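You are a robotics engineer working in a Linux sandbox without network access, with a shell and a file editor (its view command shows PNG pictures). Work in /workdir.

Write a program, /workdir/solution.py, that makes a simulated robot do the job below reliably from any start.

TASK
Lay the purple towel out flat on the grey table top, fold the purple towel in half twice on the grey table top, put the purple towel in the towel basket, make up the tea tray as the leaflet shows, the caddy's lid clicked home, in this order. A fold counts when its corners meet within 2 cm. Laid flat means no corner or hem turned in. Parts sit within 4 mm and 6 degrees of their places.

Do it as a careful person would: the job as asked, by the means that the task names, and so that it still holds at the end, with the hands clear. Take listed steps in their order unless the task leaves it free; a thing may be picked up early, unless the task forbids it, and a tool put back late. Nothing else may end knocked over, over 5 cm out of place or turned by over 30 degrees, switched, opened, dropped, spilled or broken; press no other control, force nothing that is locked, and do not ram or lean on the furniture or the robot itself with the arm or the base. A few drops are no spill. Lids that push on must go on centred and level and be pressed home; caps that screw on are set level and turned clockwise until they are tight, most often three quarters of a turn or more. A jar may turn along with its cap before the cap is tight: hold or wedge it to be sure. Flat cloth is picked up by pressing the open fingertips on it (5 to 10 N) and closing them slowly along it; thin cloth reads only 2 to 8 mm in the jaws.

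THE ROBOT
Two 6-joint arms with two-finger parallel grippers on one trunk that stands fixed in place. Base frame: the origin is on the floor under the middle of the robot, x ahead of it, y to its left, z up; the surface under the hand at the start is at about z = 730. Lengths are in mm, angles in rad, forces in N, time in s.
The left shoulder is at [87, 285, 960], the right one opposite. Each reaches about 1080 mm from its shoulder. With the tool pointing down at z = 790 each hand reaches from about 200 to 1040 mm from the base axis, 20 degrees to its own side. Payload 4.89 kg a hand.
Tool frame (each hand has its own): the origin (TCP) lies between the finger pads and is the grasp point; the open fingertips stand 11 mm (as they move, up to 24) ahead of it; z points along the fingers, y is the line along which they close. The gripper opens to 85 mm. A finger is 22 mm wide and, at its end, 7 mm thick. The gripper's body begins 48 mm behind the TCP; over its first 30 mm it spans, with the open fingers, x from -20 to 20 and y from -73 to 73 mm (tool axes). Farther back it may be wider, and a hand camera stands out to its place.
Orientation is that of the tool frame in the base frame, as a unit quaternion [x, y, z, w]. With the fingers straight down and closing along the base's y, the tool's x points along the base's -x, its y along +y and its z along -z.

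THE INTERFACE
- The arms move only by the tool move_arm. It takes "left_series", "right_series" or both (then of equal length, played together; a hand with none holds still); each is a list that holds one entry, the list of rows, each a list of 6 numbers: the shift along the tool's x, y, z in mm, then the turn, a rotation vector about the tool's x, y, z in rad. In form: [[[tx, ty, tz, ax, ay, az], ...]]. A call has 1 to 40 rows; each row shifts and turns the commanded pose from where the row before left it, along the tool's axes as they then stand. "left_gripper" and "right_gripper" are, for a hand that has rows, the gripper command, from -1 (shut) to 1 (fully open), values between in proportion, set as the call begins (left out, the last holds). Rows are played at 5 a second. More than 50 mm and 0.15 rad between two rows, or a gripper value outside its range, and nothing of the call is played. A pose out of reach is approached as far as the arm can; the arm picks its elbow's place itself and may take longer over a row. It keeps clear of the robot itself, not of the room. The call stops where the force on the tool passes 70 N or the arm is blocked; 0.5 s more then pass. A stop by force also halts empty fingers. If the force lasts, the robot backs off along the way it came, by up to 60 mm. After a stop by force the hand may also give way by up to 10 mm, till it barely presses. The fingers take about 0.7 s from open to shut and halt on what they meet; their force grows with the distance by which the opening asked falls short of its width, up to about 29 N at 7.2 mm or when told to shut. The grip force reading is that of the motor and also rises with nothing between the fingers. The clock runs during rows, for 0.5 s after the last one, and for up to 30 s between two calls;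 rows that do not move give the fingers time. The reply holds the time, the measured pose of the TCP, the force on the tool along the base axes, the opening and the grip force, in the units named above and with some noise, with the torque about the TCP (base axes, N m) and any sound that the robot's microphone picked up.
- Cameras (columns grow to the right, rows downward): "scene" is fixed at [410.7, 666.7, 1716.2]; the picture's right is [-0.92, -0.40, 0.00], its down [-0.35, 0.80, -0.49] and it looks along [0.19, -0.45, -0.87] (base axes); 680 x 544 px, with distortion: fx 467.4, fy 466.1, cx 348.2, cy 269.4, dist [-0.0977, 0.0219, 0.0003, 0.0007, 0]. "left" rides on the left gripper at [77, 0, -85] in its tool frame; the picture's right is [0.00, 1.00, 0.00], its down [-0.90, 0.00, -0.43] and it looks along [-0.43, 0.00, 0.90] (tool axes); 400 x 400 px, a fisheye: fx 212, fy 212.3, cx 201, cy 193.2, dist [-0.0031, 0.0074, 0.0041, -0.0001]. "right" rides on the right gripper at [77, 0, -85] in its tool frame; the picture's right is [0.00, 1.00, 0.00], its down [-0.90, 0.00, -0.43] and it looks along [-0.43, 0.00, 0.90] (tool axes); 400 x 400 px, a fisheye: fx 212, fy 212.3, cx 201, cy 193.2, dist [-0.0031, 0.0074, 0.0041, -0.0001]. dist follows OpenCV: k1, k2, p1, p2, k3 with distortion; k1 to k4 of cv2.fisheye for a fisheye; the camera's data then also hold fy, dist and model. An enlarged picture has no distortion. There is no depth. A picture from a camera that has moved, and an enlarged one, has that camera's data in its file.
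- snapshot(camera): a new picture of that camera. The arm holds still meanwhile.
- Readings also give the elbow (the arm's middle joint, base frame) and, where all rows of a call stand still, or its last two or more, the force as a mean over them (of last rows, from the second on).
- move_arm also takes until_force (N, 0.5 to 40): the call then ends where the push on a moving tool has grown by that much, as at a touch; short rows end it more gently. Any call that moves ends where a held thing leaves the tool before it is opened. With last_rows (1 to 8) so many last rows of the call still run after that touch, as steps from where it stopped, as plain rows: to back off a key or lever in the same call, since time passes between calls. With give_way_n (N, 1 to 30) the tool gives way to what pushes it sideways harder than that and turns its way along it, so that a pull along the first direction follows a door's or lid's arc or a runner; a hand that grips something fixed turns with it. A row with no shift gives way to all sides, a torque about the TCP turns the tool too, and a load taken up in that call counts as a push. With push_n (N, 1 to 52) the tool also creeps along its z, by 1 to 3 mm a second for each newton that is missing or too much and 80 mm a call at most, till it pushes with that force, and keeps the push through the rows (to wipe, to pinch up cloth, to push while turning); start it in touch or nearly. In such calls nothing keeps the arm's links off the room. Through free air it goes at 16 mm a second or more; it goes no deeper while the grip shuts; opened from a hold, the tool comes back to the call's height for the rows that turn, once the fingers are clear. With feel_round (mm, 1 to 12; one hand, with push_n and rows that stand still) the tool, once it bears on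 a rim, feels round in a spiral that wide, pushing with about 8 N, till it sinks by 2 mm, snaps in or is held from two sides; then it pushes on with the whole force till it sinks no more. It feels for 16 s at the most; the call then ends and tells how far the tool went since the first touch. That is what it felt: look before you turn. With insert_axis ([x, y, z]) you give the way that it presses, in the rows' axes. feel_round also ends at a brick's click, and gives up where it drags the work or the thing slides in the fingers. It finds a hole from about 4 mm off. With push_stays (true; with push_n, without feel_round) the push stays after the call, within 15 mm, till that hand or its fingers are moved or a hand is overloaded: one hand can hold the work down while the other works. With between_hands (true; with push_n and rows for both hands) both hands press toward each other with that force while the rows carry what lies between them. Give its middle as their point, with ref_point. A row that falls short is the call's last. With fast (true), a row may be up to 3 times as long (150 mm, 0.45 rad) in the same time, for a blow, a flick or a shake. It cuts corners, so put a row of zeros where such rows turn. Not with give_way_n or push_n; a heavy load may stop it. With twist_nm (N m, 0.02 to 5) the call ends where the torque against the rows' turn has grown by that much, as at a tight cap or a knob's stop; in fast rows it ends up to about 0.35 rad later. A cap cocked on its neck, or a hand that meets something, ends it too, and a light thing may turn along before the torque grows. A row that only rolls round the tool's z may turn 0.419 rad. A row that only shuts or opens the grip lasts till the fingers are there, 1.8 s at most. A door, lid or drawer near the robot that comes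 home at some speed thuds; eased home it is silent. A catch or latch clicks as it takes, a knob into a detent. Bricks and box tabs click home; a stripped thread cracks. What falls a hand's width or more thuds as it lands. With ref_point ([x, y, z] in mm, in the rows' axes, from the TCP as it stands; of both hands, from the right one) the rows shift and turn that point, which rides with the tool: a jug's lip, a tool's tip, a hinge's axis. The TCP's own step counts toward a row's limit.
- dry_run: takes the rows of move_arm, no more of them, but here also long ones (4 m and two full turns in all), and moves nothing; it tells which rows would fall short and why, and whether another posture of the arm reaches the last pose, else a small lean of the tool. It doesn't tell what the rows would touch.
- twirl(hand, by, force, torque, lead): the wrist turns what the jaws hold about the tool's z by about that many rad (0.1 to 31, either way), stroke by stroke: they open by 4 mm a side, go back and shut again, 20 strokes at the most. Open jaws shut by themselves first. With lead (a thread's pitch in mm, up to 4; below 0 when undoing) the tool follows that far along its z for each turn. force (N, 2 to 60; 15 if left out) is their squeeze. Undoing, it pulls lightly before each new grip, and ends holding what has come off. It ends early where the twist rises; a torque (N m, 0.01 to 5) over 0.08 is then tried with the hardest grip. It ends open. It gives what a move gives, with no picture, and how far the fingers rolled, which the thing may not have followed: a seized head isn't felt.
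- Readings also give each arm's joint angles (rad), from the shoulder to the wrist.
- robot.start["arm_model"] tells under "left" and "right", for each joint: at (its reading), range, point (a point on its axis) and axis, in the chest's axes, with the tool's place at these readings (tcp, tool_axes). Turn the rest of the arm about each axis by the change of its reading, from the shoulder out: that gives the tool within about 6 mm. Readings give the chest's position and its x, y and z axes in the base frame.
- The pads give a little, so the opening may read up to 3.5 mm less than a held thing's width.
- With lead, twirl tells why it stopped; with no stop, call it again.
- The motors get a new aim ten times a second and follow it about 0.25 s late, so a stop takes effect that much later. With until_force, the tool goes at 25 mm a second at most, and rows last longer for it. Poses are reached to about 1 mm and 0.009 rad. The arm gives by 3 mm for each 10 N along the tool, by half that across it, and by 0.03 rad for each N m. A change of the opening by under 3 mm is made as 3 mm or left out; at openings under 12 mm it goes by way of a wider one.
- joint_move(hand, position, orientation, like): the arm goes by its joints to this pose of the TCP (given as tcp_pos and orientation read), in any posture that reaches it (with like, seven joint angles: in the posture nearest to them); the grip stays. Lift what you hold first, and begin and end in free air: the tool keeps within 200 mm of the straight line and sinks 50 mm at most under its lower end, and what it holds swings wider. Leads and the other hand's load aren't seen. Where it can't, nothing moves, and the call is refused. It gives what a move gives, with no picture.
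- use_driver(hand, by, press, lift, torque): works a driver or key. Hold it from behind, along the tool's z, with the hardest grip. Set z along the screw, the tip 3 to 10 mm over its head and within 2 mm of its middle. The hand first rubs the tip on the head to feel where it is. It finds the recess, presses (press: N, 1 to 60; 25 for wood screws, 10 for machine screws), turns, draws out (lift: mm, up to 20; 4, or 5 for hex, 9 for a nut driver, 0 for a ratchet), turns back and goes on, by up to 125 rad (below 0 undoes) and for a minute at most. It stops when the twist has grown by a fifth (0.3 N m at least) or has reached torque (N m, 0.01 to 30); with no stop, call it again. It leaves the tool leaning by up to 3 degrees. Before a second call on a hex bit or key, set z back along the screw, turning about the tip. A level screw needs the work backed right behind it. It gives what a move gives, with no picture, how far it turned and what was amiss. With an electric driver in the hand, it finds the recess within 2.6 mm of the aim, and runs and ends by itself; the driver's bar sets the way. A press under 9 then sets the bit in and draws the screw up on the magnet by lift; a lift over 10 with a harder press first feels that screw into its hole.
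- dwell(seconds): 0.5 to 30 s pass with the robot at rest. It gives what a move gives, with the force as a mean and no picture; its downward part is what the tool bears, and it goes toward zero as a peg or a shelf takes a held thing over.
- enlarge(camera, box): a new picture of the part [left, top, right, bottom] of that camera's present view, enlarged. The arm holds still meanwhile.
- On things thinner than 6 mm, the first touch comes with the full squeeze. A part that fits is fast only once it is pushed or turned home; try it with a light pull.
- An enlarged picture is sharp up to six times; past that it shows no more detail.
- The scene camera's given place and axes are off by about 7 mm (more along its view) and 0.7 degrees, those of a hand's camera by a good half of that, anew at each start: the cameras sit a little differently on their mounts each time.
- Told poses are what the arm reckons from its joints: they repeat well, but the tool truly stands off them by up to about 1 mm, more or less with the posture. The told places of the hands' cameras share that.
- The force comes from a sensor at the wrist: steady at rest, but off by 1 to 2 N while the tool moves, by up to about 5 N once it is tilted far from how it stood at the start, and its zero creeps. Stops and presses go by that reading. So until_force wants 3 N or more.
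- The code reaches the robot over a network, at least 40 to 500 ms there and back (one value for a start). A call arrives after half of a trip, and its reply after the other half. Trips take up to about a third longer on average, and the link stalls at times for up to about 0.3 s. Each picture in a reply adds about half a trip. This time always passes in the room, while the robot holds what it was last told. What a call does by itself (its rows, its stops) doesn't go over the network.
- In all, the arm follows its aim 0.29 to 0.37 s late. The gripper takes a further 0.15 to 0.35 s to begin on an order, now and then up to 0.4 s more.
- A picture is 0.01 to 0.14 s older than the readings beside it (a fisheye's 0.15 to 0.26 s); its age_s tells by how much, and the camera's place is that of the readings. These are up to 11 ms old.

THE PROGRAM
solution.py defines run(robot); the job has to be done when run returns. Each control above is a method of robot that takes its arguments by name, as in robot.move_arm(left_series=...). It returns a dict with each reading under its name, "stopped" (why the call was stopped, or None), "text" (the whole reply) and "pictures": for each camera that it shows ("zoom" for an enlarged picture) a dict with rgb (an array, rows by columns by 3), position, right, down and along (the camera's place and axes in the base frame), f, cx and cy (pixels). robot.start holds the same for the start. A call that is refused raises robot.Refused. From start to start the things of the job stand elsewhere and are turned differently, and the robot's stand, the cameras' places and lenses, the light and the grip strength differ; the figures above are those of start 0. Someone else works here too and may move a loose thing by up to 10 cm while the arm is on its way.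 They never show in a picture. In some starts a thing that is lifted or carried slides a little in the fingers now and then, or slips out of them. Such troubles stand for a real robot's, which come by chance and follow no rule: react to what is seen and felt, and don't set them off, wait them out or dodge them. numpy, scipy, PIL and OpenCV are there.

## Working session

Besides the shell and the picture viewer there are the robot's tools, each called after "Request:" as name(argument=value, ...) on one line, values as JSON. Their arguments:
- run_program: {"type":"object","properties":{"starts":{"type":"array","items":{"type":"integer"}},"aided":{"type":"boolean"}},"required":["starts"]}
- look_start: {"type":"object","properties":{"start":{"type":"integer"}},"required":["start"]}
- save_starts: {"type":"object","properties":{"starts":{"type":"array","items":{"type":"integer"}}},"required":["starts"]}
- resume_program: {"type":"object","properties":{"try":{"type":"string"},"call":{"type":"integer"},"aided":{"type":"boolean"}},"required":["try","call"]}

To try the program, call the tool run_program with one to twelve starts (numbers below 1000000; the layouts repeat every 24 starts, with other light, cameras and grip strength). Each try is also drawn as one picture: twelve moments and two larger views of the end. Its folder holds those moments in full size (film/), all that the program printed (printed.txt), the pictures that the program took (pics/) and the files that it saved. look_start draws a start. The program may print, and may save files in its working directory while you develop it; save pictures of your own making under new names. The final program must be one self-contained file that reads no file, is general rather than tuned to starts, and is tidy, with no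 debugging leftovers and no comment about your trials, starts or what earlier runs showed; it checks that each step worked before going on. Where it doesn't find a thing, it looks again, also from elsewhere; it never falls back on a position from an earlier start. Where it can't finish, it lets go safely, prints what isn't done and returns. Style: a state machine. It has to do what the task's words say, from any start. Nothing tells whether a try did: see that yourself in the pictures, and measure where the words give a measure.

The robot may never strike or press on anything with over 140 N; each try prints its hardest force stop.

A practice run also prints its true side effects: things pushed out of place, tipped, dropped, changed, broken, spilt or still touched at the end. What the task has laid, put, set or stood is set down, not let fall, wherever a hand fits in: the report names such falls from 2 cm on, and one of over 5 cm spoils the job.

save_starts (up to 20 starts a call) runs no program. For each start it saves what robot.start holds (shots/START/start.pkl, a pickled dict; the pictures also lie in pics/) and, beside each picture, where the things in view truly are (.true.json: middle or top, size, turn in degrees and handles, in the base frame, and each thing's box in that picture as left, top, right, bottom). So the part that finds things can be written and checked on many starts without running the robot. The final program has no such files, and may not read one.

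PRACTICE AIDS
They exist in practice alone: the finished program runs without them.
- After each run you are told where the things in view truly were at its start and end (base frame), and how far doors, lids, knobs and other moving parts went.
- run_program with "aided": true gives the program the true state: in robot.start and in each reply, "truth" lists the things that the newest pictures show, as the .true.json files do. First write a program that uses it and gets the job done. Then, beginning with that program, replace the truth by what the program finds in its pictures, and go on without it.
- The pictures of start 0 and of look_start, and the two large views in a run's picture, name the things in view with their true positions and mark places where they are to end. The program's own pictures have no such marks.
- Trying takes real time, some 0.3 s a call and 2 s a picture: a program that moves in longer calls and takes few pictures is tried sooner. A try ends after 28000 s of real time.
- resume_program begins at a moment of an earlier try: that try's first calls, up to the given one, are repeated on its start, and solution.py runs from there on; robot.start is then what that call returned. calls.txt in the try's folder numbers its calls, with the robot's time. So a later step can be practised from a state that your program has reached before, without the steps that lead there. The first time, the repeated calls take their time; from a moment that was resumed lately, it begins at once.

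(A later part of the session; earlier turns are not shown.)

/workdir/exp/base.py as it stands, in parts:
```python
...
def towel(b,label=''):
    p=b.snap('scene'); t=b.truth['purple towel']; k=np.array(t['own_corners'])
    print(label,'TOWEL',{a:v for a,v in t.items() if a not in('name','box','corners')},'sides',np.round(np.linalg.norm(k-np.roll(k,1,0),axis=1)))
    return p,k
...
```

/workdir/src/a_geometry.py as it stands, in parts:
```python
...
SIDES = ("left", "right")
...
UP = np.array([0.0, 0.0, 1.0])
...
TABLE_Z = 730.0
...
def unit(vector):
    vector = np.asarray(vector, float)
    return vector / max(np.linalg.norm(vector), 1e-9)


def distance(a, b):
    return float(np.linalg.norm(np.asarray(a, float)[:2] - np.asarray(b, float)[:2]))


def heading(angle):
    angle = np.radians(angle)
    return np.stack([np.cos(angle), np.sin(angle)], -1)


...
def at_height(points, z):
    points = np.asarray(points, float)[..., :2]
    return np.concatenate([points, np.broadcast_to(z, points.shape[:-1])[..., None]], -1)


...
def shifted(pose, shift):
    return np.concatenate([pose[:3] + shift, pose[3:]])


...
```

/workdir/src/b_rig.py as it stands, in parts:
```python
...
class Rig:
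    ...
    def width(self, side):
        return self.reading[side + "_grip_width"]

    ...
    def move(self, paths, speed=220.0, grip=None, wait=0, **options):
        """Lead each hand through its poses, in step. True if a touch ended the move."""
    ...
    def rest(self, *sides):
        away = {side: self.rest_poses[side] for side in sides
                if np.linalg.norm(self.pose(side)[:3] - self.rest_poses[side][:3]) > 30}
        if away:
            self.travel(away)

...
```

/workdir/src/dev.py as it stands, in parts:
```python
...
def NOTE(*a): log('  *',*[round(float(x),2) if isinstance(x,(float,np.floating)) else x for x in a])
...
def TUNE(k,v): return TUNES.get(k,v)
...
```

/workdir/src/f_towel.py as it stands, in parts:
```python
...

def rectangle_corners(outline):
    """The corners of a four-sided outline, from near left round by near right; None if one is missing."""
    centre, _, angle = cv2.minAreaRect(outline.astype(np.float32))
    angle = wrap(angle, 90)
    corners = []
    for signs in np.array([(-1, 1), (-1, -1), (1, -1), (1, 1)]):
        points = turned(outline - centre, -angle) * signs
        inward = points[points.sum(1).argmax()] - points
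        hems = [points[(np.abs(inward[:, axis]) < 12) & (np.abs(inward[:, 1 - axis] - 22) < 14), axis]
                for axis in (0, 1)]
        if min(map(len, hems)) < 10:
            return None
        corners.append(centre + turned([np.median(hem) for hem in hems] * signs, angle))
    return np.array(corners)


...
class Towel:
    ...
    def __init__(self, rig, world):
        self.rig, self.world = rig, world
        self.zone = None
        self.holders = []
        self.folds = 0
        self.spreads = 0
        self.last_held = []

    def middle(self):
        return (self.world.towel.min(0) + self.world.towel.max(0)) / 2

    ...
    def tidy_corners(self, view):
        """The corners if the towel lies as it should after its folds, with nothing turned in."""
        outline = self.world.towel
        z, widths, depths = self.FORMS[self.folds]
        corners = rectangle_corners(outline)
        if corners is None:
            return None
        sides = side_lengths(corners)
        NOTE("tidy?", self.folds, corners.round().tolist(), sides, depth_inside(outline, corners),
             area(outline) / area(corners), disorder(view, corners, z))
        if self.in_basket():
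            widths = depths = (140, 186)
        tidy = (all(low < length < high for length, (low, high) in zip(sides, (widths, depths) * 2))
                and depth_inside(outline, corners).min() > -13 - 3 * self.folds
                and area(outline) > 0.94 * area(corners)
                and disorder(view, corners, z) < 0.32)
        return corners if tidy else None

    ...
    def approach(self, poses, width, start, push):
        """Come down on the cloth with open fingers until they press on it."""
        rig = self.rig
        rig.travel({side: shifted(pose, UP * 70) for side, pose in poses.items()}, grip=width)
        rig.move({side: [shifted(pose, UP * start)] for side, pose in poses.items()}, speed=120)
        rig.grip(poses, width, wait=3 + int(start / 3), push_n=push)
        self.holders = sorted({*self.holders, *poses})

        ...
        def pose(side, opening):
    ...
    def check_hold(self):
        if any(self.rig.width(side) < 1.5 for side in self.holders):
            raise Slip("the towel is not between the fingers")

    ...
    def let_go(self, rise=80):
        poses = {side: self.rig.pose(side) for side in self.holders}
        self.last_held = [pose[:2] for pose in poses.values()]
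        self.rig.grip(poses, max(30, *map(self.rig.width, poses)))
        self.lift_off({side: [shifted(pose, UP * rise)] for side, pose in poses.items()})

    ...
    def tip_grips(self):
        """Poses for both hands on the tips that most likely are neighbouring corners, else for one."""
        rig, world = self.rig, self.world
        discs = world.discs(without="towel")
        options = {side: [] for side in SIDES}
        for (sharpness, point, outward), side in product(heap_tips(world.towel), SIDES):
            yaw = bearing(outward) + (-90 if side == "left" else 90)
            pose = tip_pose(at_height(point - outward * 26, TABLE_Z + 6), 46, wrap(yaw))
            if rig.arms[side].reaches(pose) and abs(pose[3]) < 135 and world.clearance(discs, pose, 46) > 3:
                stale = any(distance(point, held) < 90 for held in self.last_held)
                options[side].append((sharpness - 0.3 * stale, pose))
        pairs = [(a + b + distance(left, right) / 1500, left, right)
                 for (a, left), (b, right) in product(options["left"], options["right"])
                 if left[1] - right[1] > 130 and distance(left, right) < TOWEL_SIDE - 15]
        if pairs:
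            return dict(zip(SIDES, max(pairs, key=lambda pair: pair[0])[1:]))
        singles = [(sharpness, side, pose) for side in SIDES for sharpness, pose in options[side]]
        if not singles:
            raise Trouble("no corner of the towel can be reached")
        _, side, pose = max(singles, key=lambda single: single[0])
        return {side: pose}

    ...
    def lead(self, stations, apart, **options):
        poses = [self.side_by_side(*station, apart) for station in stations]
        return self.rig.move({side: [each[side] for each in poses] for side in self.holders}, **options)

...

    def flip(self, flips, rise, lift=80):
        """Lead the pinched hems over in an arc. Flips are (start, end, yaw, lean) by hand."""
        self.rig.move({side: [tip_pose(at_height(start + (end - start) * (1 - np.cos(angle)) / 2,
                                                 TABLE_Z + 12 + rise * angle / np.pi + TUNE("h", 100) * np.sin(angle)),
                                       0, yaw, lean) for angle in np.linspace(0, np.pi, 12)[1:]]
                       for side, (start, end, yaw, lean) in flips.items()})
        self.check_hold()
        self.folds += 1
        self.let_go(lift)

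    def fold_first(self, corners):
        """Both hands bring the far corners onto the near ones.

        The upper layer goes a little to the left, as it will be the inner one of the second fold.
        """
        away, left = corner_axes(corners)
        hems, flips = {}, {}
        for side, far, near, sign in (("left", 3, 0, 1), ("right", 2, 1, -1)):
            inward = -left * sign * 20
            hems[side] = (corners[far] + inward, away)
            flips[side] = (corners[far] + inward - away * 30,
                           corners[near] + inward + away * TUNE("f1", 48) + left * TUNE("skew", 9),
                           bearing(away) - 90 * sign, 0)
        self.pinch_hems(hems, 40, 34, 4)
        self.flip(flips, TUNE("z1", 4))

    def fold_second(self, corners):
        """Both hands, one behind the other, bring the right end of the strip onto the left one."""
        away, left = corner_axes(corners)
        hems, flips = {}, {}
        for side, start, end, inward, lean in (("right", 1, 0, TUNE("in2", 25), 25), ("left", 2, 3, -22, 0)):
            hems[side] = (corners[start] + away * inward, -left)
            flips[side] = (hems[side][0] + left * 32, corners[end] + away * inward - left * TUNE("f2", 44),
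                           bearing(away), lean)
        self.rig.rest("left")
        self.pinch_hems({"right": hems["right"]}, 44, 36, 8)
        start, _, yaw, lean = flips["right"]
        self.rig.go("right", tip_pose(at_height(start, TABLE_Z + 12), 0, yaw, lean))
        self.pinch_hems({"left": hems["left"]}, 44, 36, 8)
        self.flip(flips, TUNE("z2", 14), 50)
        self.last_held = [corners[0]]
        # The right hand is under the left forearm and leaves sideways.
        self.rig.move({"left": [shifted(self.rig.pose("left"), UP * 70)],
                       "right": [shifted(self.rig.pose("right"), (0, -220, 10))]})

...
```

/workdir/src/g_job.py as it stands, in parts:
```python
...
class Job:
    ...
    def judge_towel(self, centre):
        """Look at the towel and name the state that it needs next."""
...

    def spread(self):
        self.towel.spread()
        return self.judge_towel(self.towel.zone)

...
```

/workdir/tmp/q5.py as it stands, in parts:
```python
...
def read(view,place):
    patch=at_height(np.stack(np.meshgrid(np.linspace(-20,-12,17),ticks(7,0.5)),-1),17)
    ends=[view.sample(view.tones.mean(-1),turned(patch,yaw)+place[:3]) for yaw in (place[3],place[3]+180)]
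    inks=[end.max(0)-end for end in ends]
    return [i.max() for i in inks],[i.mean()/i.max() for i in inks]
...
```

```bash
cd /workdir && for s in 78 82 85; do echo "== $s"; awk '/=== spread/{c++} c>=1' runs/048_start$s/log.txt | cut -c1-170 | awk '/=== spread/{n=0} {n++; if(n<=17 || /TOWEL|TROUBLE|===/) print}' | head -64; done
```

```text
== 78
=== spread call 148 real 764
   #149 306.6 l [770.0, 28.6, 825.8, -36.1, 0.2, 0.1] F[-0.6, 0.3, 1.1] w46.1 g0.1 j-17   
   #149 306.6 r [638.7, -140.9, 826.9, -44.5, 0.1, 0.0] F[-0.4, -0.2, -0.1] w46.4 g0.1 j58   
   #150 308.0 l [768.5, 29.3, 771.9, -36.6, -0.2, -0.2] F[-1.2, -0.2, 0.5] w46.1 g0.0 j-17   
   #150 308.0 r [638.5, -139.9, 772.3, -44.5, 0.0, -0.1] F[-0.1, -0.3, 0.0] w46.4 g0.0 j58   
   #151 310.3 l [768.1, 29.3, 757.8, -36.6, -0.3, -0.3] F[0.1, -0.4, 2.8] w46.1 g0.0 j-17 {'push_n': 7}  
   #151 310.3 r [638.6, -139.6, 758.8, -44.5, -0.0, 0.1] F[0.2, -1.2, 3.8] w46.4 g0.7 j58 {'push_n': 7}  
   #152 312.8 l [767.8, 28.0, 758.9, -36.6, -0.1, -0.1] F[-1.2, -2.4, 6.8] w25.3 g1.6 j-17 {'push_n': 7}  
   #152 312.8 r [639.3, -139.4, 759.3, -44.5, 0.0, 0.3] F[0.8, 1.3, 7.9] w24.0 g1.7 j58 {'push_n': 7}  
   #153 314.9 l [768.4, 28.3, 759.2, -36.7, -0.1, -0.1] F[-0.8, -3.6, 7.8] w12.0 g2.7 j-17 {'push_n': 7}  
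   #153 314.9 r [639.5, -139.4, 759.7, -44.5, 0.0, 0.3] F[1.0, 1.7, 7.1] w12.5 g4.8 j58 {'push_n': 7}  
   #154 321.0 l [768.6, 28.3, 759.1, -36.7, -0.3, 0.1] F[-1.5, -1.6, 7.2] w4.0 g4.5 j-17 {'push_n': 7}  
   #154 321.0 r [639.1, -139.3, 759.8, -44.5, 0.2, 0.1] F[0.3, 0.1, 7.5] w6.7 g12.1 j58 {'push_n': 7}  
   #155 322.9 l [768.2, 29.3, 795.6, -36.7, -0.4, 0.1] F[-0.6, -1.0, 0.0] w1.6 g28.4 j-17   
   #155 322.9 r [638.3, -140.0, 796.0, -44.5, 0.1, -0.2] F[-0.6, 0.2, -0.5] w6.7 g11.2 j58   
   #156 326.3 l [662.3, 52.5, 1119.3, 0.2, 0.3, -0.1] F[-0.5, -1.4, 0.2] w0.0 g23.2 j21  stopped in row 13 (left hand): the held thing left the tool; the commanded pose i
   #156 326.3 r [664.1, -162.8, 1119.9, -0.2, -0.0, 0.3] F[-0.7, 0.0, 0.2] w6.1 g9.0 j11  stopped in row 13 (left hand): the held thing left the tool; the commanded pose 
  * TROUBLE spread stopped in row 13 (left hand): the held thing left the tool; the commanded pose is now the measured one
=== recover call 156 real 943
=== survey call 167 real 1164
=== make_room call 189 real 1248
TOWEL folds 0 BAD spread 376 [[404, -90, 646], [489, -208, 733], [780, -108, 753], [501, -31, 733]] 0.4 753.0
=== spread call 214 real 1354
   #215 462.2 l [426.6, -41.5, 825.9, 56.8, 0.3, 0.2] F[-1.1, 0.0, 0.7] w46.4 g0.0 j95   
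   #215 462.2 r [498.2, -182.8, 826.6, -22.3, -0.1, 0.4] F[-0.2, -0.2, 0.1] w46.4 g0.0 j35   
   #216 463.6 l [427.8, -41.8, 772.4, 56.8, -0.2, -0.1] F[-0.6, 0.3, 1.2] w46.4 g0.1 j95   
   #216 463.6 r [498.1, -183.6, 772.4, -22.8, -0.1, -0.2] F[-0.8, -0.3, -0.2] w46.4 g0.0 j36   
   #217 465.9 l [427.6, -41.7, 757.2, 56.7, -0.2, -0.3] F[-1.2, -0.1, 3.9] w46.4 g0.9 j95 {'push_n': 7}  
   #217 465.9 r [498.2, -183.2, 759.5, -22.7, -0.1, -0.0] F[-1.2, -0.2, 4.5] w46.4 g0.9 j36 {'push_n': 7}  
   #218 468.6 l [428.0, -42.6, 758.7, 56.7, -0.5, -0.7] F[-1.2, -2.1, 8.7] w25.3 g0.8 j95 {'push_n': 7}  
   #218 468.6 r [498.1, -181.8, 761.1, -22.6, -0.0, 0.2] F[-1.6, 4.5, 7.2] w25.6 g3.0 j36 {'push_n': 7}  
   #219 470.5 l [429.1, -43.4, 759.8, 56.6, -0.4, -0.7] F[0.3, -5.0, 6.0] w12.0 g3.4 j95 {'push_n': 7}  
   #219 470.5 r [498.1, -181.6, 760.8, -22.5, -0.3, 0.3] F[-0.8, 5.7, 6.8] w12.5 g2.8 j35 {'push_n': 7}  
   #220 476.6 l [429.2, -44.0, 759.5, 56.8, -0.6, -0.9] F[2.2, -7.8, 6.9] w7.7 g17.0 j95 {'push_n': 7}  
   #220 476.6 r [498.2, -180.8, 760.4, -22.5, -0.3, 0.5] F[-1.9, 8.3, 6.8] w6.1 g10.4 j35 {'push_n': 7}  
   #221 478.6 l [429.0, -44.6, 796.6, 56.7, -0.3, -0.9] F[2.4, -7.9, -0.3] w4.0 g29.1 j95   
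   #221 478.6 r [496.3, -180.5, 796.6, -22.5, -0.6, 0.2] F[-3.6, 7.7, -0.3] w6.1 g9.9 j35   
   #222 481.8 l [422.6, -38.4, 1120.4, 0.2, -0.6, -0.6] F[-2.6, -18.7, 0.0] w4.5 g29.0 j38   
   #222 481.8 r [421.7, -184.5, 1119.5, -0.8, 0.3, 0.6] F[1.0, 19.1, -1.0] w5.1 g28.4 j15   
TOWEL folds 0 BAD spread 262 [[650, 81, 759], [718, -93, 739], [505, -117, 733], [608, 124, 733]] 0.55 772.0
=== spread call 233 real 1774
   #234 507.4 l [556.1, 106.9, 826.1, 52.8, -0.1, -0.1] F[-0.9, -1.2, -0.2] w46.4 g0.1 j72   
   #234 507.4 r [522.4, -97.0, 826.7, -38.2, -0.1, -0.0] F[-0.2, 0.0, -0.1] w46.1 g0.0 j59   
   #235 508.7 l [554.3, 107.0, 771.8, 53.4, -0.3, 0.0] F[-0.5, -0.2, -0.2] w46.4 g0.1 j72   
   #235 508.7 r [521.6, -97.2, 772.2, -38.2, 0.2, 0.2] F[-0.3, -0.2, -0.5] w46.1 g0.0 j59   
   #236 511.0 l [555.0, 106.3, 760.0, 53.2, -0.1, -0.4] F[-1.7, -0.1, 4.7] w46.4 g0.9 j72 {'push_n': 7}  
   #236 511.0 r [521.9, -97.3, 754.6, -38.2, 0.4, 0.4] F[-1.1, -0.5, 4.7] w46.1 g0.2 j59 {'push_n': 7}  
   #237 513.3 l [555.7, 106.3, 761.5, 53.2, -0.1, -0.6] F[-0.1, -2.3, 7.0] w24.0 g2.0 j72 {'push_n': 7}  
   #237 513.3 r [522.9, -96.9, 756.5, -38.2, 0.2, 0.4] F[0.7, 1.5, 6.7] w25.3 g2.0 j59 {'push_n': 7}  
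   #238 516.5 l [555.3, 106.0, 761.7, 53.1, 0.2, -0.9] F[0.6, -0.6, 7.1] w14.1 g5.0 j72 {'push_n': 7}  
   #238 516.5 r [522.7, -97.1, 757.0, -38.1, 0.0, 0.6] F[0.3, 1.5, 7.1] w11.5 g2.0 j59 {'push_n': 7}  
   #239 518.8 l [555.8, 106.4, 762.6, 53.0, 0.3, -0.5] F[1.1, -1.8, 6.9] w8.0 g26.7 j72 {'push_n': 7}  
   #239 518.8 r [522.5, -97.1, 756.9, -38.1, 0.1, 0.5] F[0.9, 1.4, 6.6] w3.5 g28.9 j59 {'push_n': 7}  
   #240 520.1 l [554.7, 106.8, 798.6, 53.1, 0.2, -0.1] F[-0.7, -0.6, 0.0] w6.7 g22.9 j72   
   #240 520.1 r [521.4, -97.0, 793.2, -38.1, 0.1, 0.1] F[0.1, 0.0, -0.1] w3.5 g28.7 j59   
   #241 523.2 l [498.8, 109.3, 1120.1, 0.5, -0.1, -0.3] F[-1.3, -1.1, -0.9] w6.4 g21.7 j21   
   #241 523.2 r [498.0, -98.1, 1120.0, -0.1, -0.2, 0.1] F[-0.3, 0.1, -0.6] w3.5 g29.0 j22   
TOWEL folds 0 BAD spread 304 [[644, 22, 741], [500, -72, 733], [735, -151, 738], [690, 150, 733]] 0.57 772.0
=== return_tray call 252 real 2071
=== assemble call 254 real 2077
=== assemble call 276 real 2154
=== assemble call 298 real 2214
=== assemble call 300 real 2218
=== assemble call 322 real 2270
== 82
=== spread call 122 real 690
   #123 273.4 l [787.0, 190.3, 827.0, -20.0, -0.2, 0.2] F[0.1, 0.5, 1.4] w46.4 g0.1 j-13   
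   #123 273.4 r [697.1, -11.2, 826.2, -24.6, 0.1, -0.3] F[0.2, 0.6, 0.2] w46.4 g0.0 j47   
   #124 274.8 l [788.5, 188.9, 771.5, -20.0, 0.0, -0.2] F[-0.4, 0.1, 1.1] w46.4 g0.1 j-13   
   #124 274.8 r [698.2, -11.2, 773.0, -25.0, 0.0, 0.4] F[0.0, 0.6, 0.4] w46.4 g0.1 j47   
   #125 277.2 l [788.5, 188.7, 758.3, -20.0, 0.2, -0.2] F[0.1, 0.0, 1.0] w46.4 g0.1 j-13 {'push_n': 7}  
   #125 277.2 r [698.3, -11.2, 759.2, -24.8, -0.0, 0.6] F[-0.7, 0.3, 5.0] w46.4 g0.3 j47 {'push_n': 7}  
   #126 279.9 l [788.9, 189.0, 756.7, -20.1, 0.1, -0.1] F[-0.3, -2.1, 6.8] w24.3 g1.7 j-13 {'push_n': 7}  
   #126 279.9 r [699.2, -10.2, 761.0, -24.8, 0.3, 0.8] F[0.4, 1.1, 7.8] w23.9 g1.1 j47 {'push_n': 7}  
   #127 282.2 l [788.8, 189.0, 757.0, -20.2, 0.3, -0.3] F[-0.2, -1.7, 6.9] w11.2 g1.0 j-13 {'push_n': 7}  
   #127 282.2 r [698.7, -10.6, 761.4, -25.0, -0.1, 0.7] F[1.4, 1.6, 6.5] w10.8 g1.8 j47 {'push_n': 7}  
   #128 286.2 l [789.0, 188.9, 756.8, -20.3, 0.2, -0.1] F[-1.9, 0.1, 8.2] w5.1 g23.2 j-13 {'push_n': 7}  
   #128 286.2 r [698.3, -10.7, 761.1, -25.0, 0.2, 0.3] F[1.2, 2.0, 6.2] w2.5 g23.1 j48 {'push_n': 7}  
   #129 287.7 l [788.6, 189.5, 792.9, -20.3, 0.1, -0.1] F[-0.3, -0.1, 0.3] w4.8 g22.7 j-13   
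   #129 287.7 r [698.3, -10.9, 797.6, -25.0, 0.2, 0.0] F[0.3, 0.2, 0.0] w2.5 g23.3 j48   
   #130 290.6 l [720.3, 197.1, 1058.2, -3.8, -0.5, -0.0] F[0.3, 0.2, -0.5] w4.8 g23.0 j4  stopped in row 11 (right hand): the held thing left the tool; the commanded pose
   #130 290.6 r [702.4, -20.8, 1059.0, -4.9, 0.2, 0.2] F[0.6, 0.2, -0.1] w0.0 g18.6 j27  stopped in row 11 (right hand): the held thing left the tool; the commanded pose 
  * TROUBLE spread stopped in row 11 (right hand): the held thing left the tool; the commanded pose is now the measured one
=== recover call 130 real 885
=== survey call 140 real 1006
=== make_room call 162 real 1127
TOWEL folds 0 BAD spread 296 [[569, 125, 741], [747, 97, 733], [602, 37, 734], [863, 157, 733]] 0.3 767.0
=== spread call 166 real 1163
   #167 390.2 l [369.3, 518.5, 1018.1, 0.1, -0.0, -0.5] F[0.5, -0.8, -0.4] w84.7 g0.1 j-42   
   #168 395.5 r [574.8, 59.6, 824.7, -36.5, 0.1, -0.2] F[-0.2, 0.5, 0.7] w46.0 g0.1 j69   
   #169 396.9 r [574.8, 60.6, 772.2, -36.5, 0.2, -0.2] F[-0.1, 0.7, 1.0] w46.0 g0.1 j69   
   #170 399.4 r [574.9, 61.4, 764.5, -36.5, 0.3, -0.0] F[0.1, 0.5, 5.2] w46.4 g0.6 j69 {'push_n': 7}  
   #171 401.6 r [575.6, 61.4, 765.9, -36.6, 0.0, 0.4] F[0.7, 2.5, 6.7] w23.9 g1.4 j69 {'push_n': 7}  
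   #172 403.4 r [575.3, 61.8, 765.9, -36.6, 0.5, 0.4] F[0.9, 2.1, 7.1] w10.8 g2.5 j69 {'push_n': 7}  
   #173 409.7 r [575.1, 61.0, 765.8, -36.6, 0.2, 0.1] F[0.6, 1.3, 7.1] w6.8 g11.9 j69 {'push_n': 7}  
   #174 411.8 r [574.8, 60.9, 803.1, -36.5, 0.3, 0.2] F[0.1, 0.7, 0.0] w5.1 g22.3 j69   
   #175 415.9 r [536.0, 60.3, 1230.1, -0.5, -0.3, -0.0] F[-0.3, 0.5, -0.2] w4.8 g22.4 j34   
   #176 419.1 r [494.1, 26.3, 950.1, -0.1, 0.1, 0.3] F[0.3, 0.7, 0.2] w4.8 g22.6 j33   
   #177 423.6 r [840.1, 28.9, 766.3, 0.3, 0.1, -0.3] F[-3.5, -0.1, 11.7] w4.8 g22.8 j21   
   #178 425.3 r [840.6, 20.7, 764.7, 0.3, 0.2, 0.2] F[-0.4, 2.3, 9.7] w22.4 g0.8 j21   
   #179 427.1 r [840.2, 9.5, 762.6, 0.3, 0.1, 0.2] F[0.3, 2.4, 6.1] w47.1 g1.7 j20   
   #180 428.6 r [840.2, 9.5, 762.7, 0.3, 0.1, 0.2] F[0.6, 2.6, 6.3] w47.1 g1.3 j20   
   #181 430.2 r [839.7, 8.7, 839.5, 0.3, 0.1, -0.2] F[-0.4, 0.9, 0.2] w46.4 g0.0 j20   
   #182 434.7 r [369.8, -378.9, 1021.1, -0.1, 0.2, -0.2] F[0.1, 0.9, 0.1] w46.4 g0.0 j-18   
TOWEL folds 0 BAD spread 287 [[792, 16, 753], [667, -37, 734], [505, 9, 738], [721, 74, 736]] 0.35 781.0
=== spread call 184 real 1429
   #185 444.7 l [529.2, 14.2, 825.7, 110.9, -0.1, -0.1] F[-0.1, -0.9, 1.0] w46.0 g0.1 j139   
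   #186 446.2 l [528.2, 15.0, 772.6, 110.9, -0.1, -0.1] F[0.5, -0.5, 0.3] w46.0 g0.1 j139   
   #187 448.6 l [528.3, 15.4, 757.6, 110.9, -0.2, -0.1] F[-0.3, -1.0, 1.1] w46.0 g0.1 j139 {'push_n': 7}  
   #188 451.1 l [529.7, 15.0, 757.4, 110.4, -0.2, -0.4] F[1.5, 0.3, 7.0] w24.9 g0.4 j139 {'push_n': 7}  
   #189 454.2 l [528.4, 14.6, 757.5, 110.4, -0.2, -0.1] F[-1.2, 0.4, 4.6] w11.6 g0.5 j139 {'push_n': 7}  
   #190 456.1 l [528.8, 14.6, 757.4, 110.4, -0.2, -0.3] F[-0.7, 0.6, 7.0] w6.8 g13.3 j139 {'push_n': 7}  
   #191 457.6 l [529.0, 15.3, 794.0, 110.5, -0.2, -0.1] F[0.2, -0.9, 0.2] w6.8 g11.6 j139   
   #192 461.6 l [488.8, 13.0, 1230.3, 0.2, 0.0, 0.5] F[-0.2, -0.5, -0.7] w6.5 g11.5 j31   
   #193 464.7 l [493.4, 25.9, 950.2, -0.1, -0.2, -0.3] F[-0.2, -0.5, -0.2] w6.5 g11.0 j29   
   #194 469.2 l [840.2, 27.7, 762.2, 0.0, 0.2, 0.0] F[-0.4, 0.7, 4.9] w6.5 g12.1 j18   
   #195 470.8 l [839.4, 35.3, 760.7, 0.0, 0.5, 0.0] F[0.2, -0.8, -0.3] w22.4 g0.1 j17   
   #196 472.5 l [839.2, 47.5, 760.3, 0.0, 0.5, 0.0] F[0.5, -0.9, 0.8] w46.4 g0.0 j17   
   #197 473.9 l [839.1, 47.4, 760.3, 0.0, 0.5, 0.0] F[0.6, -1.2, 0.7] w46.4 g0.0 j17   
   #198 475.6 l [839.6, 47.7, 840.6, 0.0, 0.5, 0.0] F[-0.4, -0.6, -0.2] w46.4 g0.1 j17   
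   #199 478.5 l [773.4, 27.0, 1073.6, -0.1, -1.3, -0.0] F[-0.4, -0.3, -0.1] w85.1 g0.0 j19   
   #200 enlarge {'camera': 'left', 'box': [96, 12, 306, 222]}
TOWEL folds 0 BAD spread 357 [[498, 37, 639], [586, -52, 732], [855, 52, 743], [555, 64, 748]] 0.38 760.0
=== return_tray call 200 real 1696
=== assemble call 202 real 1706
=== assemble call 224 real 1800
=== assemble call 246 real 1892
=== assemble call 264 real 1949
=== assemble call 287 real 2094
== 85
=== spread call 141 real 703
   #142 317.7 l [772.1, 129.8, 827.0, -42.2, 0.1, 0.1] F[-0.3, -0.3, 0.7] w46.5 g0.1 j-30   
   #142 317.7 r [659.5, -53.6, 826.1, -46.9, -0.1, -0.3] F[-0.3, 0.0, 0.7] w45.9 g0.1 j67   
   #143 319.1 l [770.1, 129.2, 772.3, -42.7, 0.1, 0.1] F[-0.1, -0.4, 0.2] w46.5 g0.0 j-30   
   #143 319.1 r [660.6, -54.6, 772.6, -46.9, 0.1, 0.3] F[-0.4, 0.6, 0.8] w45.9 g0.0 j67   
   #144 321.6 l [770.4, 129.2, 755.0, -42.7, 0.1, 0.0] F[-1.2, 0.3, 6.7] w46.8 g1.1 j-30 {'push_n': 7}  
   #144 321.6 r [660.4, -54.8, 760.1, -46.9, 0.1, 0.4] F[-0.5, 0.3, 1.6] w46.5 g0.2 j67 {'push_n': 7}  
   #145 323.8 l [770.4, 128.1, 757.7, -42.7, 0.3, 0.1] F[-0.8, -2.7, 7.5] w22.0 g1.0 j-30 {'push_n': 7}  
   #145 323.8 r [661.2, -54.3, 759.7, -46.9, 0.3, 0.6] F[0.4, 1.9, 7.4] w22.3 g1.5 j67 {'push_n': 7}  
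   #146 325.8 l [770.5, 128.4, 758.0, -42.6, 0.1, -0.3] F[0.6, -1.4, 6.0] w10.8 g1.0 j-30 {'push_n': 7}  
   #146 325.8 r [661.4, -54.4, 760.0, -46.8, 0.0, 0.5] F[-0.2, 0.2, 7.3] w12.1 g3.7 j67 {'push_n': 7}  
   #147 332.1 l [770.5, 128.3, 757.8, -42.7, 0.1, 0.0] F[0.7, -1.2, 7.0] w4.7 g26.9 j-30 {'push_n': 7}  
   #147 332.1 r [660.8, -54.9, 759.7, -46.9, 0.1, 0.7] F[-0.8, -0.2, 5.6] w7.8 g14.2 j67 {'push_n': 7}  
   #148 333.5 l [769.9, 129.4, 793.6, -42.7, -0.2, -0.1] F[-0.2, -0.1, -0.3] w4.7 g26.7 j-30   
   #148 333.5 r [660.8, -54.3, 797.0, -46.9, 0.0, 0.3] F[-0.3, 0.7, 0.0] w7.8 g12.9 j67   
   #149 337.0 l [674.3, 144.8, 1119.6, 0.1, 0.2, -0.0] F[-0.1, -0.2, -0.5] w4.7 g26.1 j13   
   #149 337.0 r [675.2, -69.0, 1118.6, 0.0, -0.1, -0.2] F[-0.1, 0.7, -0.5] w7.1 g13.2 j19   
TOWEL folds 0 BAD spread 429 [[522, 209, 733], [528, -108, 733], [818, -102, 733], [834, 188, 734]] 0.92 756.0
=== spread call 160 real 986
   #161 366.0 l [541.0, 188.5, 826.2, 40.4, -0.4, 0.0] F[0.1, 0.0, -0.1] w45.9 g0.0 j51   
   #161 366.0 r [545.8, -87.6, 826.0, -31.4, 0.1, -0.1] F[-0.4, 0.4, 1.2] w45.6 g0.0 j53   
   #162 367.5 l [541.0, 188.2, 772.4, 40.4, 0.1, 0.2] F[-0.5, -0.6, 0.9] w45.9 g0.0 j52   
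   #162 367.5 r [545.3, -85.8, 772.1, -31.3, 0.1, -0.1] F[-0.1, 0.6, 0.9] w45.6 g0.1 j53   
   #163 369.9 l [541.3, 188.4, 755.7, 40.4, 0.1, -0.0] F[-0.4, 0.4, 3.3] w45.9 g0.3 j52 {'push_n': 7}  
   #163 369.9 r [545.0, -86.0, 761.3, -31.4, 0.1, -0.1] F[0.1, 0.5, 0.8] w45.6 g0.1 j53 {'push_n': 7}  
   #164 372.1 l [542.4, 187.7, 757.2, 40.4, 0.2, -0.3] F[1.0, -0.8, 7.5] w24.5 g1.5 j52 {'push_n': 7}  
   #164 372.1 r [545.3, -85.2, 757.4, -31.3, 0.4, -0.0] F[-1.4, -0.3, 6.0] w24.8 g0.0 j53 {'push_n': 7}  
   #165 374.4 l [542.0, 187.2, 757.5, 40.3, 0.3, -0.6] F[1.1, -3.4, 7.4] w10.5 g3.4 j52 {'push_n': 7}  
   #165 374.4 r [546.1, -84.2, 757.6, -31.3, -0.0, 0.1] F[-0.7, 2.8, 7.3] w10.8 g2.3 j53 {'push_n': 7}  
   #166 380.6 l [542.3, 186.9, 757.6, 40.3, 0.1, -0.5] F[2.2, -4.5, 6.9] w4.0 g26.6 j52 {'push_n': 7}  
   #166 380.6 r [545.9, -84.5, 757.5, -31.2, 0.1, 0.1] F[-0.9, 2.6, 7.2] w4.7 g8.3 j53 {'push_n': 7}  
   #167 382.1 l [541.0, 187.4, 794.2, 40.2, 0.0, -0.3] F[0.3, -3.6, -0.6] w4.0 g26.7 j52   
   #167 382.1 r [545.1, -84.3, 794.7, -31.2, -0.0, 0.1] F[-0.4, 3.9, -0.3] w4.3 g8.6 j53   
   #168 385.5 l [502.9, 175.3, 1120.4, 0.1, 0.1, 0.3] F[-0.1, 0.0, -0.4] w3.7 g26.9 j14   
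   #168 385.5 r [503.2, -73.2, 1119.9, 0.1, 0.2, -0.1] F[-0.5, 0.6, -0.3] w4.0 g7.1 j24   
TOWEL folds 0 BAD spread 429 [[849, 193, 744], [842, -96, 747], [547, -112, 733], [545, 205, 738]] 0.92 749.0
=== spread call 179 real 1349
   #180 413.0 l [562.3, 185.6, 826.9, 39.8, -0.3, -0.0] F[0.0, -0.1, 0.2] w45.9 g0.1 j51   
   #180 413.0 r [566.7, -93.0, 827.0, -45.5, -0.1, -0.0] F[-0.3, 0.4, 1.3] w45.9 g0.0 j65   
   #181 414.4 l [561.6, 185.4, 772.2, 39.8, 0.3, 0.0] F[-0.1, -0.1, 1.1] w45.9 g0.0 j51   
   #181 414.4 r [566.9, -92.9, 771.5, -45.5, -0.1, -0.0] F[-0.9, -0.2, 1.2] w45.9 g0.0 j65   
   #182 416.9 l [561.9, 185.3, 755.1, 39.8, 0.3, -0.2] F[-0.2, -0.1, 2.6] w45.9 g0.6 j51 {'push_n': 7}  
   #182 416.9 r [566.8, -92.8, 758.4, -45.5, -0.1, -0.0] F[-0.9, 0.1, 1.2] w45.9 g0.0 j65 {'push_n': 7}  
   #183 423.1 l [562.4, 184.5, 756.8, 40.1, -0.0, -0.4] F[0.9, -1.4, 6.8] w23.9 g1.2 j51 {'push_n': 7}  
   #183 423.1 r [567.1, -92.6, 757.2, -45.9, -0.2, 0.2] F[-0.4, 2.3, 5.8] w25.7 g0.7 j66 {'push_n': 7}  
   #184 425.4 l [562.6, 183.8, 757.2, 39.9, 0.3, -0.5] F[1.7, -5.7, 7.0] w11.5 g5.6 j51 {'push_n': 7}  
   #184 425.4 r [567.1, -91.7, 757.3, -45.8, -0.1, 0.2] F[-0.1, 4.6, 7.1] w9.9 g1.5 j66 {'push_n': 7}  
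   #185 427.8 l [562.2, 183.4, 757.3, 39.8, 0.1, -0.5] F[1.9, -6.3, 7.3] w7.8 g18.0 j51 {'push_n': 7}  
   #185 427.8 r [567.0, -90.9, 757.2, -45.5, -0.1, 0.3] F[0.7, 6.1, 6.9] w4.0 g26.9 j66 {'push_n': 7}  
   #186 429.2 l [561.6, 184.5, 793.9, 39.9, -0.0, -0.1] F[0.0, -2.4, -0.4] w6.5 g14.8 j51   
   #186 429.2 r [566.2, -92.2, 793.5, -45.6, 0.0, -0.1] F[-0.2, 2.9, -0.1] w4.0 g26.4 j66   
   #187 432.3 l [525.1, 169.5, 1114.3, 1.0, 0.1, 0.2] F[-0.3, -0.5, -0.8] w0.0 g21.6 j15  stopped in row 12 (left hand): the held thing left the tool; the commanded pose 
   #187 432.3 r [524.3, -79.2, 1114.3, -1.0, 0.3, 0.3] F[0.0, 0.0, -0.2] w3.7 g26.6 j24  stopped in row 12 (left hand): the held thing left the tool; the commanded pose i
  * TROUBLE spread stopped in row 12 (left hand): the held thing left the tool; the commanded pose is now the measured one
=== recover call 187 real 1434
=== survey call 198 real 1527
=== make_room call 220 real 1615
TOWEL folds 0 BAD spread 393 [[440, 8, 659], [534, -16, 733], [826, -68, 751], [521, -52, 757]] 0.34 764.0
=== return_tray call 224 real 1651
=== return_tray call 233 real 1677
=== assemble call 235 real 1680
=== assemble call 257 real 1734
=== assemble call 279 real 1798
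=== assemble call 301 real 1845
```

```bash
cd /workdir && cp -r src bak/src_1800 && python3 - <<'EOF'
import re
p='src/f_towel.py'; s=open(p).read()
def rep(a,b):
    global s
    assert s.count(a)==1,(s.count(a),a); s=s.replace(a,b)
rep('''        hems = [points[(np.abs(inward[:, axis]) < 12) & (np.abs(inward[:, 1 - axis] - 22) < 14), axis]
                for axis in (0, 1)]''','''        hems = [points[(np.abs(inward[:, axis]) < slack) & (np.abs(inward[:, 1 - axis] - 22) < 14), axis]
                for axis in (0, 1)]''')
rep('def rectangle_corners(outline):','def rectangle_corners(outline, slack):')
rep('corners = rectangle_corners(outline)','corners = rectangle_corners(outline, 22 if self.folds else 12)')
rep('''        self.spreads = 0
''','''        self.spreads = 0
        self.inset = 26.0
''')
rep('point - outward * 26, TABLE_Z + 6)','point - outward * self.inset, TABLE_Z + 6)')
a=s.index('    def spread(self):'); b=s.index('    def flip(self')
s=s[:a]+'''    def pinch_tips(self, grips):
        """Pinch the cloth at the poses and try the hold with a short lift; a poor hold is let go again."""
        rig = self.rig
        poses = list(grips.values())
        # Hands that are far apart close in on each other, so as not to stretch the cloth between them.
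        give = unit(at_height(poses[-1] - poses[0], 0.0)) * 0.35 * (distance(poses[0], poses[-1]) > 255)
        self.approach(grips, 46, 16, 7)
        for before, after in ((46, 25), (25, 12), (12, 0)):
            rig.move({side: [shifted(rig.pose(side), sign * give * (before - after))]
                      for side, sign in zip(grips, (1, -1))}, speed=12, grip=after, wait=2, push_n=7)
        low = {side: [shifted(rig.pose(side), UP * 3)] for side in grips}
        rig.move({side: [shifted(rig.pose(side), UP * 40)] for side in grips}, speed=80, wait=2)
        firm = all(rig.width(side) > 2.9 for side in grips)
        NOTE("pinched", [rig.width(side) for side in grips])
        self.inset = 26.0 if firm else 34.0
        if not firm:
            rig.move(low, speed=80)
            self.let_go()
            self.last_held = []
        return firm

    def spread(self):
        """Lift the towel by two corners and draw it onto the table over the front edge. Gives where it lies then."""
        rig, grips = self.rig, self.tip_grips()
        self.folds, self.spreads = 0, self.spreads + 1
        rig.rest(*set(SIDES) - set(grips))
        if not self.pinch_tips(grips):
            return self.middle()
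        poses = [rig.pose(side) for side in grips]
        above = (*(np.mean(poses, 0)[:2] - [40, 0]), 1120 if len(grips) == 2 else 1230, 0)
        apart = min(distance(poses[0], poses[-1]), self.HANDS_APART)
        self.lead([above], apart, speed=140)
        if len(grips) == 2:
            taut = self.lead([above], self.HANDS_APART, until_force=5)
            apart = distance(rig.pose("left"), rig.pose("right")) - 10 * taut
        self.check_hold()
        self.lay_out(apart)
        return self.zone

    def lay_out(self, apart):
        front, y = self.world.front, self.zone[1]
        high = max(self.rig.pose(side)[2] for side in self.holders)
        far = front + self.NEAR_HEM + 147 + self.HANDS_APART / 2
        self.lead([(front - 40, y, high, 0), (front - 40, y, 950, 0)], apart, speed=200, wait=2)
        self.lead([(front + 62, y, 860, 0), (front + 162, y, 800, 22), (far, y, 775, 45), (far, y, 760, 45)],
                  apart, speed=125)
        self.smooth_corners()
        self.let_go()

    def smooth_corners(self):
        """Open the fingers so that the inner ones hold the cloth down and the outer ones stroke the corners flat."""
        rig = self.rig
        outward = {side: at_height(heading(rig.pose(side)[3] + (90 if side == "left" else -90)), 0.0)
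                   for side in self.holders}
        for before, after in ((6, 22), (22, 46)):
            rig.move({side: [shifted(rig.pose(side), outward[side] * (after - before) / 2)] for side in outward},
                     grip=after, wait=1, speed=(after - before) * 0.85)

'''+s[b:]
rep('''        for side, far, near, sign in (("left", 3, 0, 1), ("right", 2, 1, -1)):''','''        for side, far, near, sign, short in (("left", 3, 0, 1, TUNE("f1l", 44)), ("right", 2, 1, -1, TUNE("f1r", 56))):''')
rep('away * TUNE("f1", 48) + left * TUNE("skew", 9)','away * short + left * TUNE("skew", 10)')
rep('TUNE("f2", 44)','TUNE("f2", 41)')
open(p,'w').write(s)
p='src/g_job.py'; s=open(p).read()
rep('''        self.towel.spread()
        return self.judge_towel(self.towel.zone)''','''        return self.judge_towel(self.towel.spread())''')
open(p,'w').write(s)
EOF
grep -n "=== " runs/048_start90/log.txt | head -12; awk '/=== stow/{c=1} /=== return_tray/{c=0} c' runs/048_start90/log.txt | cut -c1-200; ls runs/048_start90/*.pkl | tr '\n' ' '; ls exp | tr '\n' ' '
```

```text
2:=== survey call 0 real 0
56:=== make_room call 50 real 291
153:=== spread call 132 real 609
191:=== spread call 151 real 840
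207:=== recover call 158 real 959
218:=== survey call 165 real 993
244:=== make_room call 187 real 1121
252:=== fold_first call 191 real 1161
276:=== fold_second call 203 real 1280
303:=== turn_pad call 223 real 1451
313:=== stow call 230 real 1513
332:=== return_tray call 246 real 1653
=== stow call 230 real 1513
   #231 491.7 r [877.2, -325.0, 948.3, 0.1, -4.8, 0.0] F[-0.4, 0.0, 0.6] w85.1 g0.1 j-3   
   #232 enlarge {'camera': 'right', 'box': [90, 6, 310, 226]}
   #233 496.4 r [518.3, -74.7, 823.5, -81.4, 0.1, 9.2] F[-0.5, -0.5, 1.2] w68.0 g0.0 j106   
   #234 497.6 r [519.3, -74.5, 756.7, -81.4, 0.0, 9.3] F[-0.4, -0.2, 1.9] w68.4 g0.9 j106   
   #235 499.1 r [520.1, -74.4, 751.6, -81.4, -0.0, 9.2] F[-2.3, -2.3, 12.8] w69.9 g3.7 j106 {'push_n': 16}  
   #236 500.6 r [525.5, -73.6, 755.7, -81.6, -0.4, 11.8] F[-8.1, -0.9, 17.4] w51.3 g5.2 j106 {'push_n': 16}  
   #237 502.1 r [529.7, -73.1, 757.9, -81.2, -0.0, 16.6] F[-7.7, -3.0, 18.0] w35.7 g2.7 j106 {'push_n': 16}  
   #238 504.1 r [533.5, -72.8, 757.6, -81.3, -0.2, 26.0] F[-2.6, -2.3, 12.0] w19.4 g2.1 j106 {'push_n': 16}  
   #239 506.2 r [539.4, -71.5, 756.3, -81.2, -0.4, 32.0] F[-3.7, -0.7, 14.0] w9.5 g23.9 j105 {'push_n': 16}  
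   #240 510.4 r [588.0, -64.6, 993.9, -81.0, 0.3, 24.3] F[-0.5, -0.5, -0.2] w8.7 g22.3 j104   
   #241 515.1 r [878.8, -362.4, 1001.7, -115.7, -0.3, 24.9] F[-0.3, -0.6, -0.3] w8.4 g21.2 j111   
   #242 520.2 r [734.1, -293.5, 774.5, -115.3, 0.1, 25.2] F[0.3, -1.1, 0.8] w8.4 g20.7 j117   
   #243 522.1 r [734.1, -293.6, 774.4, -115.3, 0.1, 25.2] F[0.0, -0.6, 0.4] w30.4 g0.2 j117   
   #244 524.0 r [713.4, -283.4, 883.5, -115.3, 0.1, 25.2] F[0.0, -0.8, 0.1] w30.4 g0.0 j118   
   #245 529.0 r [851.8, -326.5, 1072.7, -0.0, -1.4, 0.2] F[-0.4, -0.3, 0.5] w85.1 g0.0 j-3   
   #246 enlarge {'camera': 'right', 'box': [94, 13, 304, 223]}
  * tidy? 2 [[702.0, -281.0], [768.0, -437.0], [914.0, -370.0], [851.0, -224.0]] [169.1 161.2 158.9 159.6] [-3.9 -1.1 -4.8 -2.1] 1.01 0.21
TOWEL folds 2 ok spread 30 [[728, -300, 737], [707, -287, 759], [706, -280, 742], [713, -281, 738]] 0.27 763.0
runs/048_start90/part10.pkl runs/048_start90/part11.pkl runs/048_start90/part12.pkl runs/048_start90/part13.pkl runs/048_start90/part14.pkl runs/048_start90/part15.pkl runs/048_start90/part16.pkl runs/048_start90/part17.pkl runs/048_start90/part18.pkl runs/048_start90/part19.pkl runs/048_start90/part20.pkl runs/048_start90/part21.pkl runs/048_start90/state132.pkl runs/048_start90/state151.pkl runs/048_start90/state158.pkl runs/048_start90/state165.pkl runs/048_start90/state187.pkl runs/048_start90/state191.pkl runs/048_start90/state203.pkl runs/048_start90/state223.pkl runs/048_start90/state230.pkl runs/048_start90/state246.pkl runs/048_start90/state248.pkl runs/048_start90/state270.pkl runs/048_start90/state292.pkl runs/048_start90/state313.pkl runs/048_start90/state338.pkl runs/048_start90/state362.pkl runs/048_start90/state385.pkl runs/048_start90/state405.pkl runs/048_start90/state424.pkl runs/048_start90/state433.pkl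 runs/048_start90/state455.pkl runs/048_start90/state479.pkl runs/048_start90/state497.pkl runs/048_start90/state50.pkl runs/048_start90/state506.pkl runs/048_start90/state527.pkl runs/048_start90/state551.pkl runs/048_start90/state574.pkl runs/048_start90/state596.pkl runs/048_start90/state620.pkl runs/048_start90/state662.pkl runs/048_start90/state704.pkl runs/048_start90/towel1.pkl runs/048_start90/towel2.pkl runs/048_start90/towel3.pkl runs/048_start90/towel4.pkl runs/048_start90/towel5.pkl runs/048_start90/towel6.pkl runs/048_start90/towel7.pkl runs/048_start90/towel8.pkl runs/048_start90/towel9.pkl asm.py b1.py b2.py base.py data1.py e1.py e10.py e11.py e12.py e13.py e14.py e2.py e3.py e4.py e5.py e6.py e7.py e8.py e9.py full.py i1.py p1.py p2.py r1.py r2.py r3.py s1.py s2.py s3.py s4.py t1.py t2.py w1.py 
```

```bash
cd /workdir && grep -H "=== stow\|=== fold_second\|=== fold_first" runs/048_*/log.txt; cat exp/s4.py; for s in 84 86 92; do awk '/=== stow/{c=1} /=== (return_tray|spread)/{c=0} c' runs/048_start$s/log.txt | cut -c1-130 | sed -n '6,13p'; done
```

```text
runs/048_start81/log.txt:=== fold_first call 147 real 939
runs/048_start81/log.txt:=== fold_second call 159 real 1058
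runs/048_start81/log.txt:=== stow call 188 real 1466
runs/048_start83/log.txt:=== fold_first call 171 real 1165
runs/048_start83/log.txt:=== fold_second call 184 real 1508
runs/048_start83/log.txt:=== stow call 213 real 1755
runs/048_start84/log.txt:=== fold_first call 152 real 1110
runs/048_start84/log.txt:=== fold_second call 164 real 1231
runs/048_start84/log.txt:=== stow call 191 real 1666
runs/048_start86/log.txt:=== fold_first call 181 real 1150
runs/048_start86/log.txt:=== fold_second call 193 real 1266
runs/048_start86/log.txt:=== stow call 221 real 1702
runs/048_start87/log.txt:=== fold_first call 274 real 1500
runs/048_start87/log.txt:=== fold_second call 286 real 1596
runs/048_start87/log.txt:=== stow call 313 real 1770
runs/048_start89/log.txt:=== fold_first call 149 real 932
runs/048_start89/log.txt:=== fold_second call 161 real 1098
runs/048_start89/log.txt:=== stow call 190 real 1465
runs/048_start90/log.txt:=== fold_first call 191 real 1161
runs/048_start90/log.txt:=== fold_second call 203 real 1280
runs/048_start90/log.txt:=== stow call 230 real 1513
runs/048_start91/log.txt:=== fold_first call 222 real 1398
runs/048_start92/log.txt:=== fold_first call 157 real 1071
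runs/048_start92/log.txt:=== fold_second call 169 real 1227
runs/048_start92/log.txt:=== stow call 197 real 1612
def run(robot):
    import traceback
    spy,job=resumed(robot); rig,T,w=job.rig,job.towel,job.world; k=job.corners; S='right'
    try:
        away,left=corner_axes(k); rig.rest('left'); peek(spy,'pad')
        out=unit(left-away); yaw=bearing(out)-90
        a,b=[tip_pose(at_height(k[0]-out*d,746.),0,yaw) for d in (52,14)]
        rig.travel({S:shifted(a,UP*25)},grip=0); rig.go(S,a,b,shifted(b,UP*30),speed=60); peek(spy,'wiped 746')
        b=tip_pose(at_height(k[0]-out*16,740.),0,yaw)
        rig.go(S,shifted(b,UP*30)); rig.go(S,b,until_force=8); peek(spy,'pressing'); rig.go(S,shifted(b,UP*40),speed=60); peek(spy,'pressed')
        a,b=[tip_pose(at_height(k[0]-out*d,741.),0,yaw) for d in (40,0)]
        rig.go(S,shifted(a,UP*35),a,b,shifted(b,UP*30),speed=60); peek(spy,'wiped 741')
        c=at_height(k[0]-left*40,745.); watch('right',c,10,190,12); shot(spy,'right','a1',c,70)
    except Exception: log(traceback.format_exc())
    log('real',time.time()-spy.t0)
   #196 424.9 r [571.9, -132.6, 752.4, -81.4, 0.1, 9.0] F[-3.4, -1.7, 14.8] w69.9 g5.7 j98 {'push_n': 16}  
   #197 426.4 r [577.5, -131.3, 756.6, -81.4, -0.1, 11.6] F[-8.5, -2.4, 18.0] w51.3 g5.4 j98 {'push_n': 16}  
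   #198 428.0 r [581.8, -130.9, 758.9, -81.4, -0.2, 16.7] F[-8.1, -1.1, 17.0] w35.1 g3.1 j98 {'push_n': 16}  
   #199 429.5 r [585.7, -130.5, 758.8, -81.6, -0.2, 25.7] F[-6.8, -1.5, 13.2] w20.9 g2.4 j98 {'push_n': 16}  
   #200 431.6 r [591.8, -129.7, 757.5, -81.5, -0.3, 32.0] F[-1.3, -0.5, 12.6] w8.4 g32.8 j98 {'push_n': 16}  
   #201 435.9 r [639.8, -122.6, 992.7, -81.0, 0.1, 24.4] F[0.2, -0.3, -1.8] w7.5 g31.1 j97   
   #202 439.7 r [840.2, -332.9, 1003.2, -48.1, 0.2, 25.1] F[-0.3, 0.2, -1.5] w7.2 g29.9 j41   
   #203 444.8 r [719.7, -440.1, 774.2, -48.1, -0.2, 24.9] F[0.5, 0.2, -0.1] w7.2 g29.4 j28   
   #226 508.6 r [569.4, -26.5, 752.3, -81.6, 0.0, 8.9] F[-2.8, -1.8, 13.3] w70.1 g4.4 j108 {'push_n': 16}  
   #227 510.3 r [574.8, -25.8, 756.6, -81.5, -0.2, 11.8] F[-8.7, -2.1, 16.6] w51.6 g5.9 j108 {'push_n': 16}  
   #228 511.9 r [579.4, -25.0, 758.5, -81.9, -0.2, 16.9] F[-8.3, -1.7, 15.5] w33.1 g2.9 j109 {'push_n': 16}  
   #229 514.3 r [583.0, -24.3, 758.4, -81.9, -0.2, 26.1] F[-6.0, -0.8, 12.3] w19.9 g2.3 j109 {'push_n': 16}  
   #230 516.6 r [589.1, -23.7, 756.9, -82.0, -0.5, 32.2] F[-1.7, 0.6, 12.3] w8.9 g24.0 j108 {'push_n': 16}  
   #231 521.0 r [636.2, -15.5, 992.6, -81.5, 0.3, 24.3] F[0.0, -0.2, -1.4] w7.9 g22.6 j107   
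   #232 524.6 r [797.3, -228.3, 1003.6, -49.4, 0.1, 24.9] F[-0.5, 0.6, -1.4] w7.7 g21.1 j51   
   #233 529.9 r [674.8, -332.6, 773.9, -49.4, 0.1, 25.0] F[0.0, 1.0, -0.1] w7.7 g20.6 j40   
   #202 464.6 r [561.2, -47.3, 752.6, -81.6, -0.1, 9.2] F[-2.9, -1.5, 13.3] w69.3 g4.5 j107 {'push_n': 16}  
   #203 466.3 r [567.3, -46.3, 756.5, -81.6, -0.3, 11.9] F[-7.3, -1.7, 16.9] w50.8 g4.8 j107 {'push_n': 16}  
   #204 468.0 r [571.6, -45.4, 758.6, -81.6, -0.2, 16.8] F[-8.8, 0.1, 16.2] w34.9 g3.5 j107 {'push_n': 16}  
   #205 469.6 r [575.4, -45.5, 758.0, -81.6, -0.2, 26.3] F[-4.4, 0.8, 12.5] w18.9 g1.9 j107 {'push_n': 16}  
   #206 471.3 r [580.5, -44.5, 757.7, -81.7, -0.2, 31.9] F[-2.9, 0.6, 14.2] w8.0 g25.4 j107 {'push_n': 16}  
   #207 475.8 r [628.0, -37.6, 992.2, -81.3, 0.1, 24.3] F[0.2, 0.9, -1.1] w7.1 g22.6 j105   
   #208 479.5 r [810.6, -237.1, 1003.5, -41.8, -0.1, 25.2] F[0.5, 0.6, -1.3] w7.1 g21.8 j42   
   #209 484.8 r [703.0, -357.0, 774.5, -41.8, 0.3, 25.1] F[1.0, 1.2, 0.6] w7.1 g21.6 j29   
```

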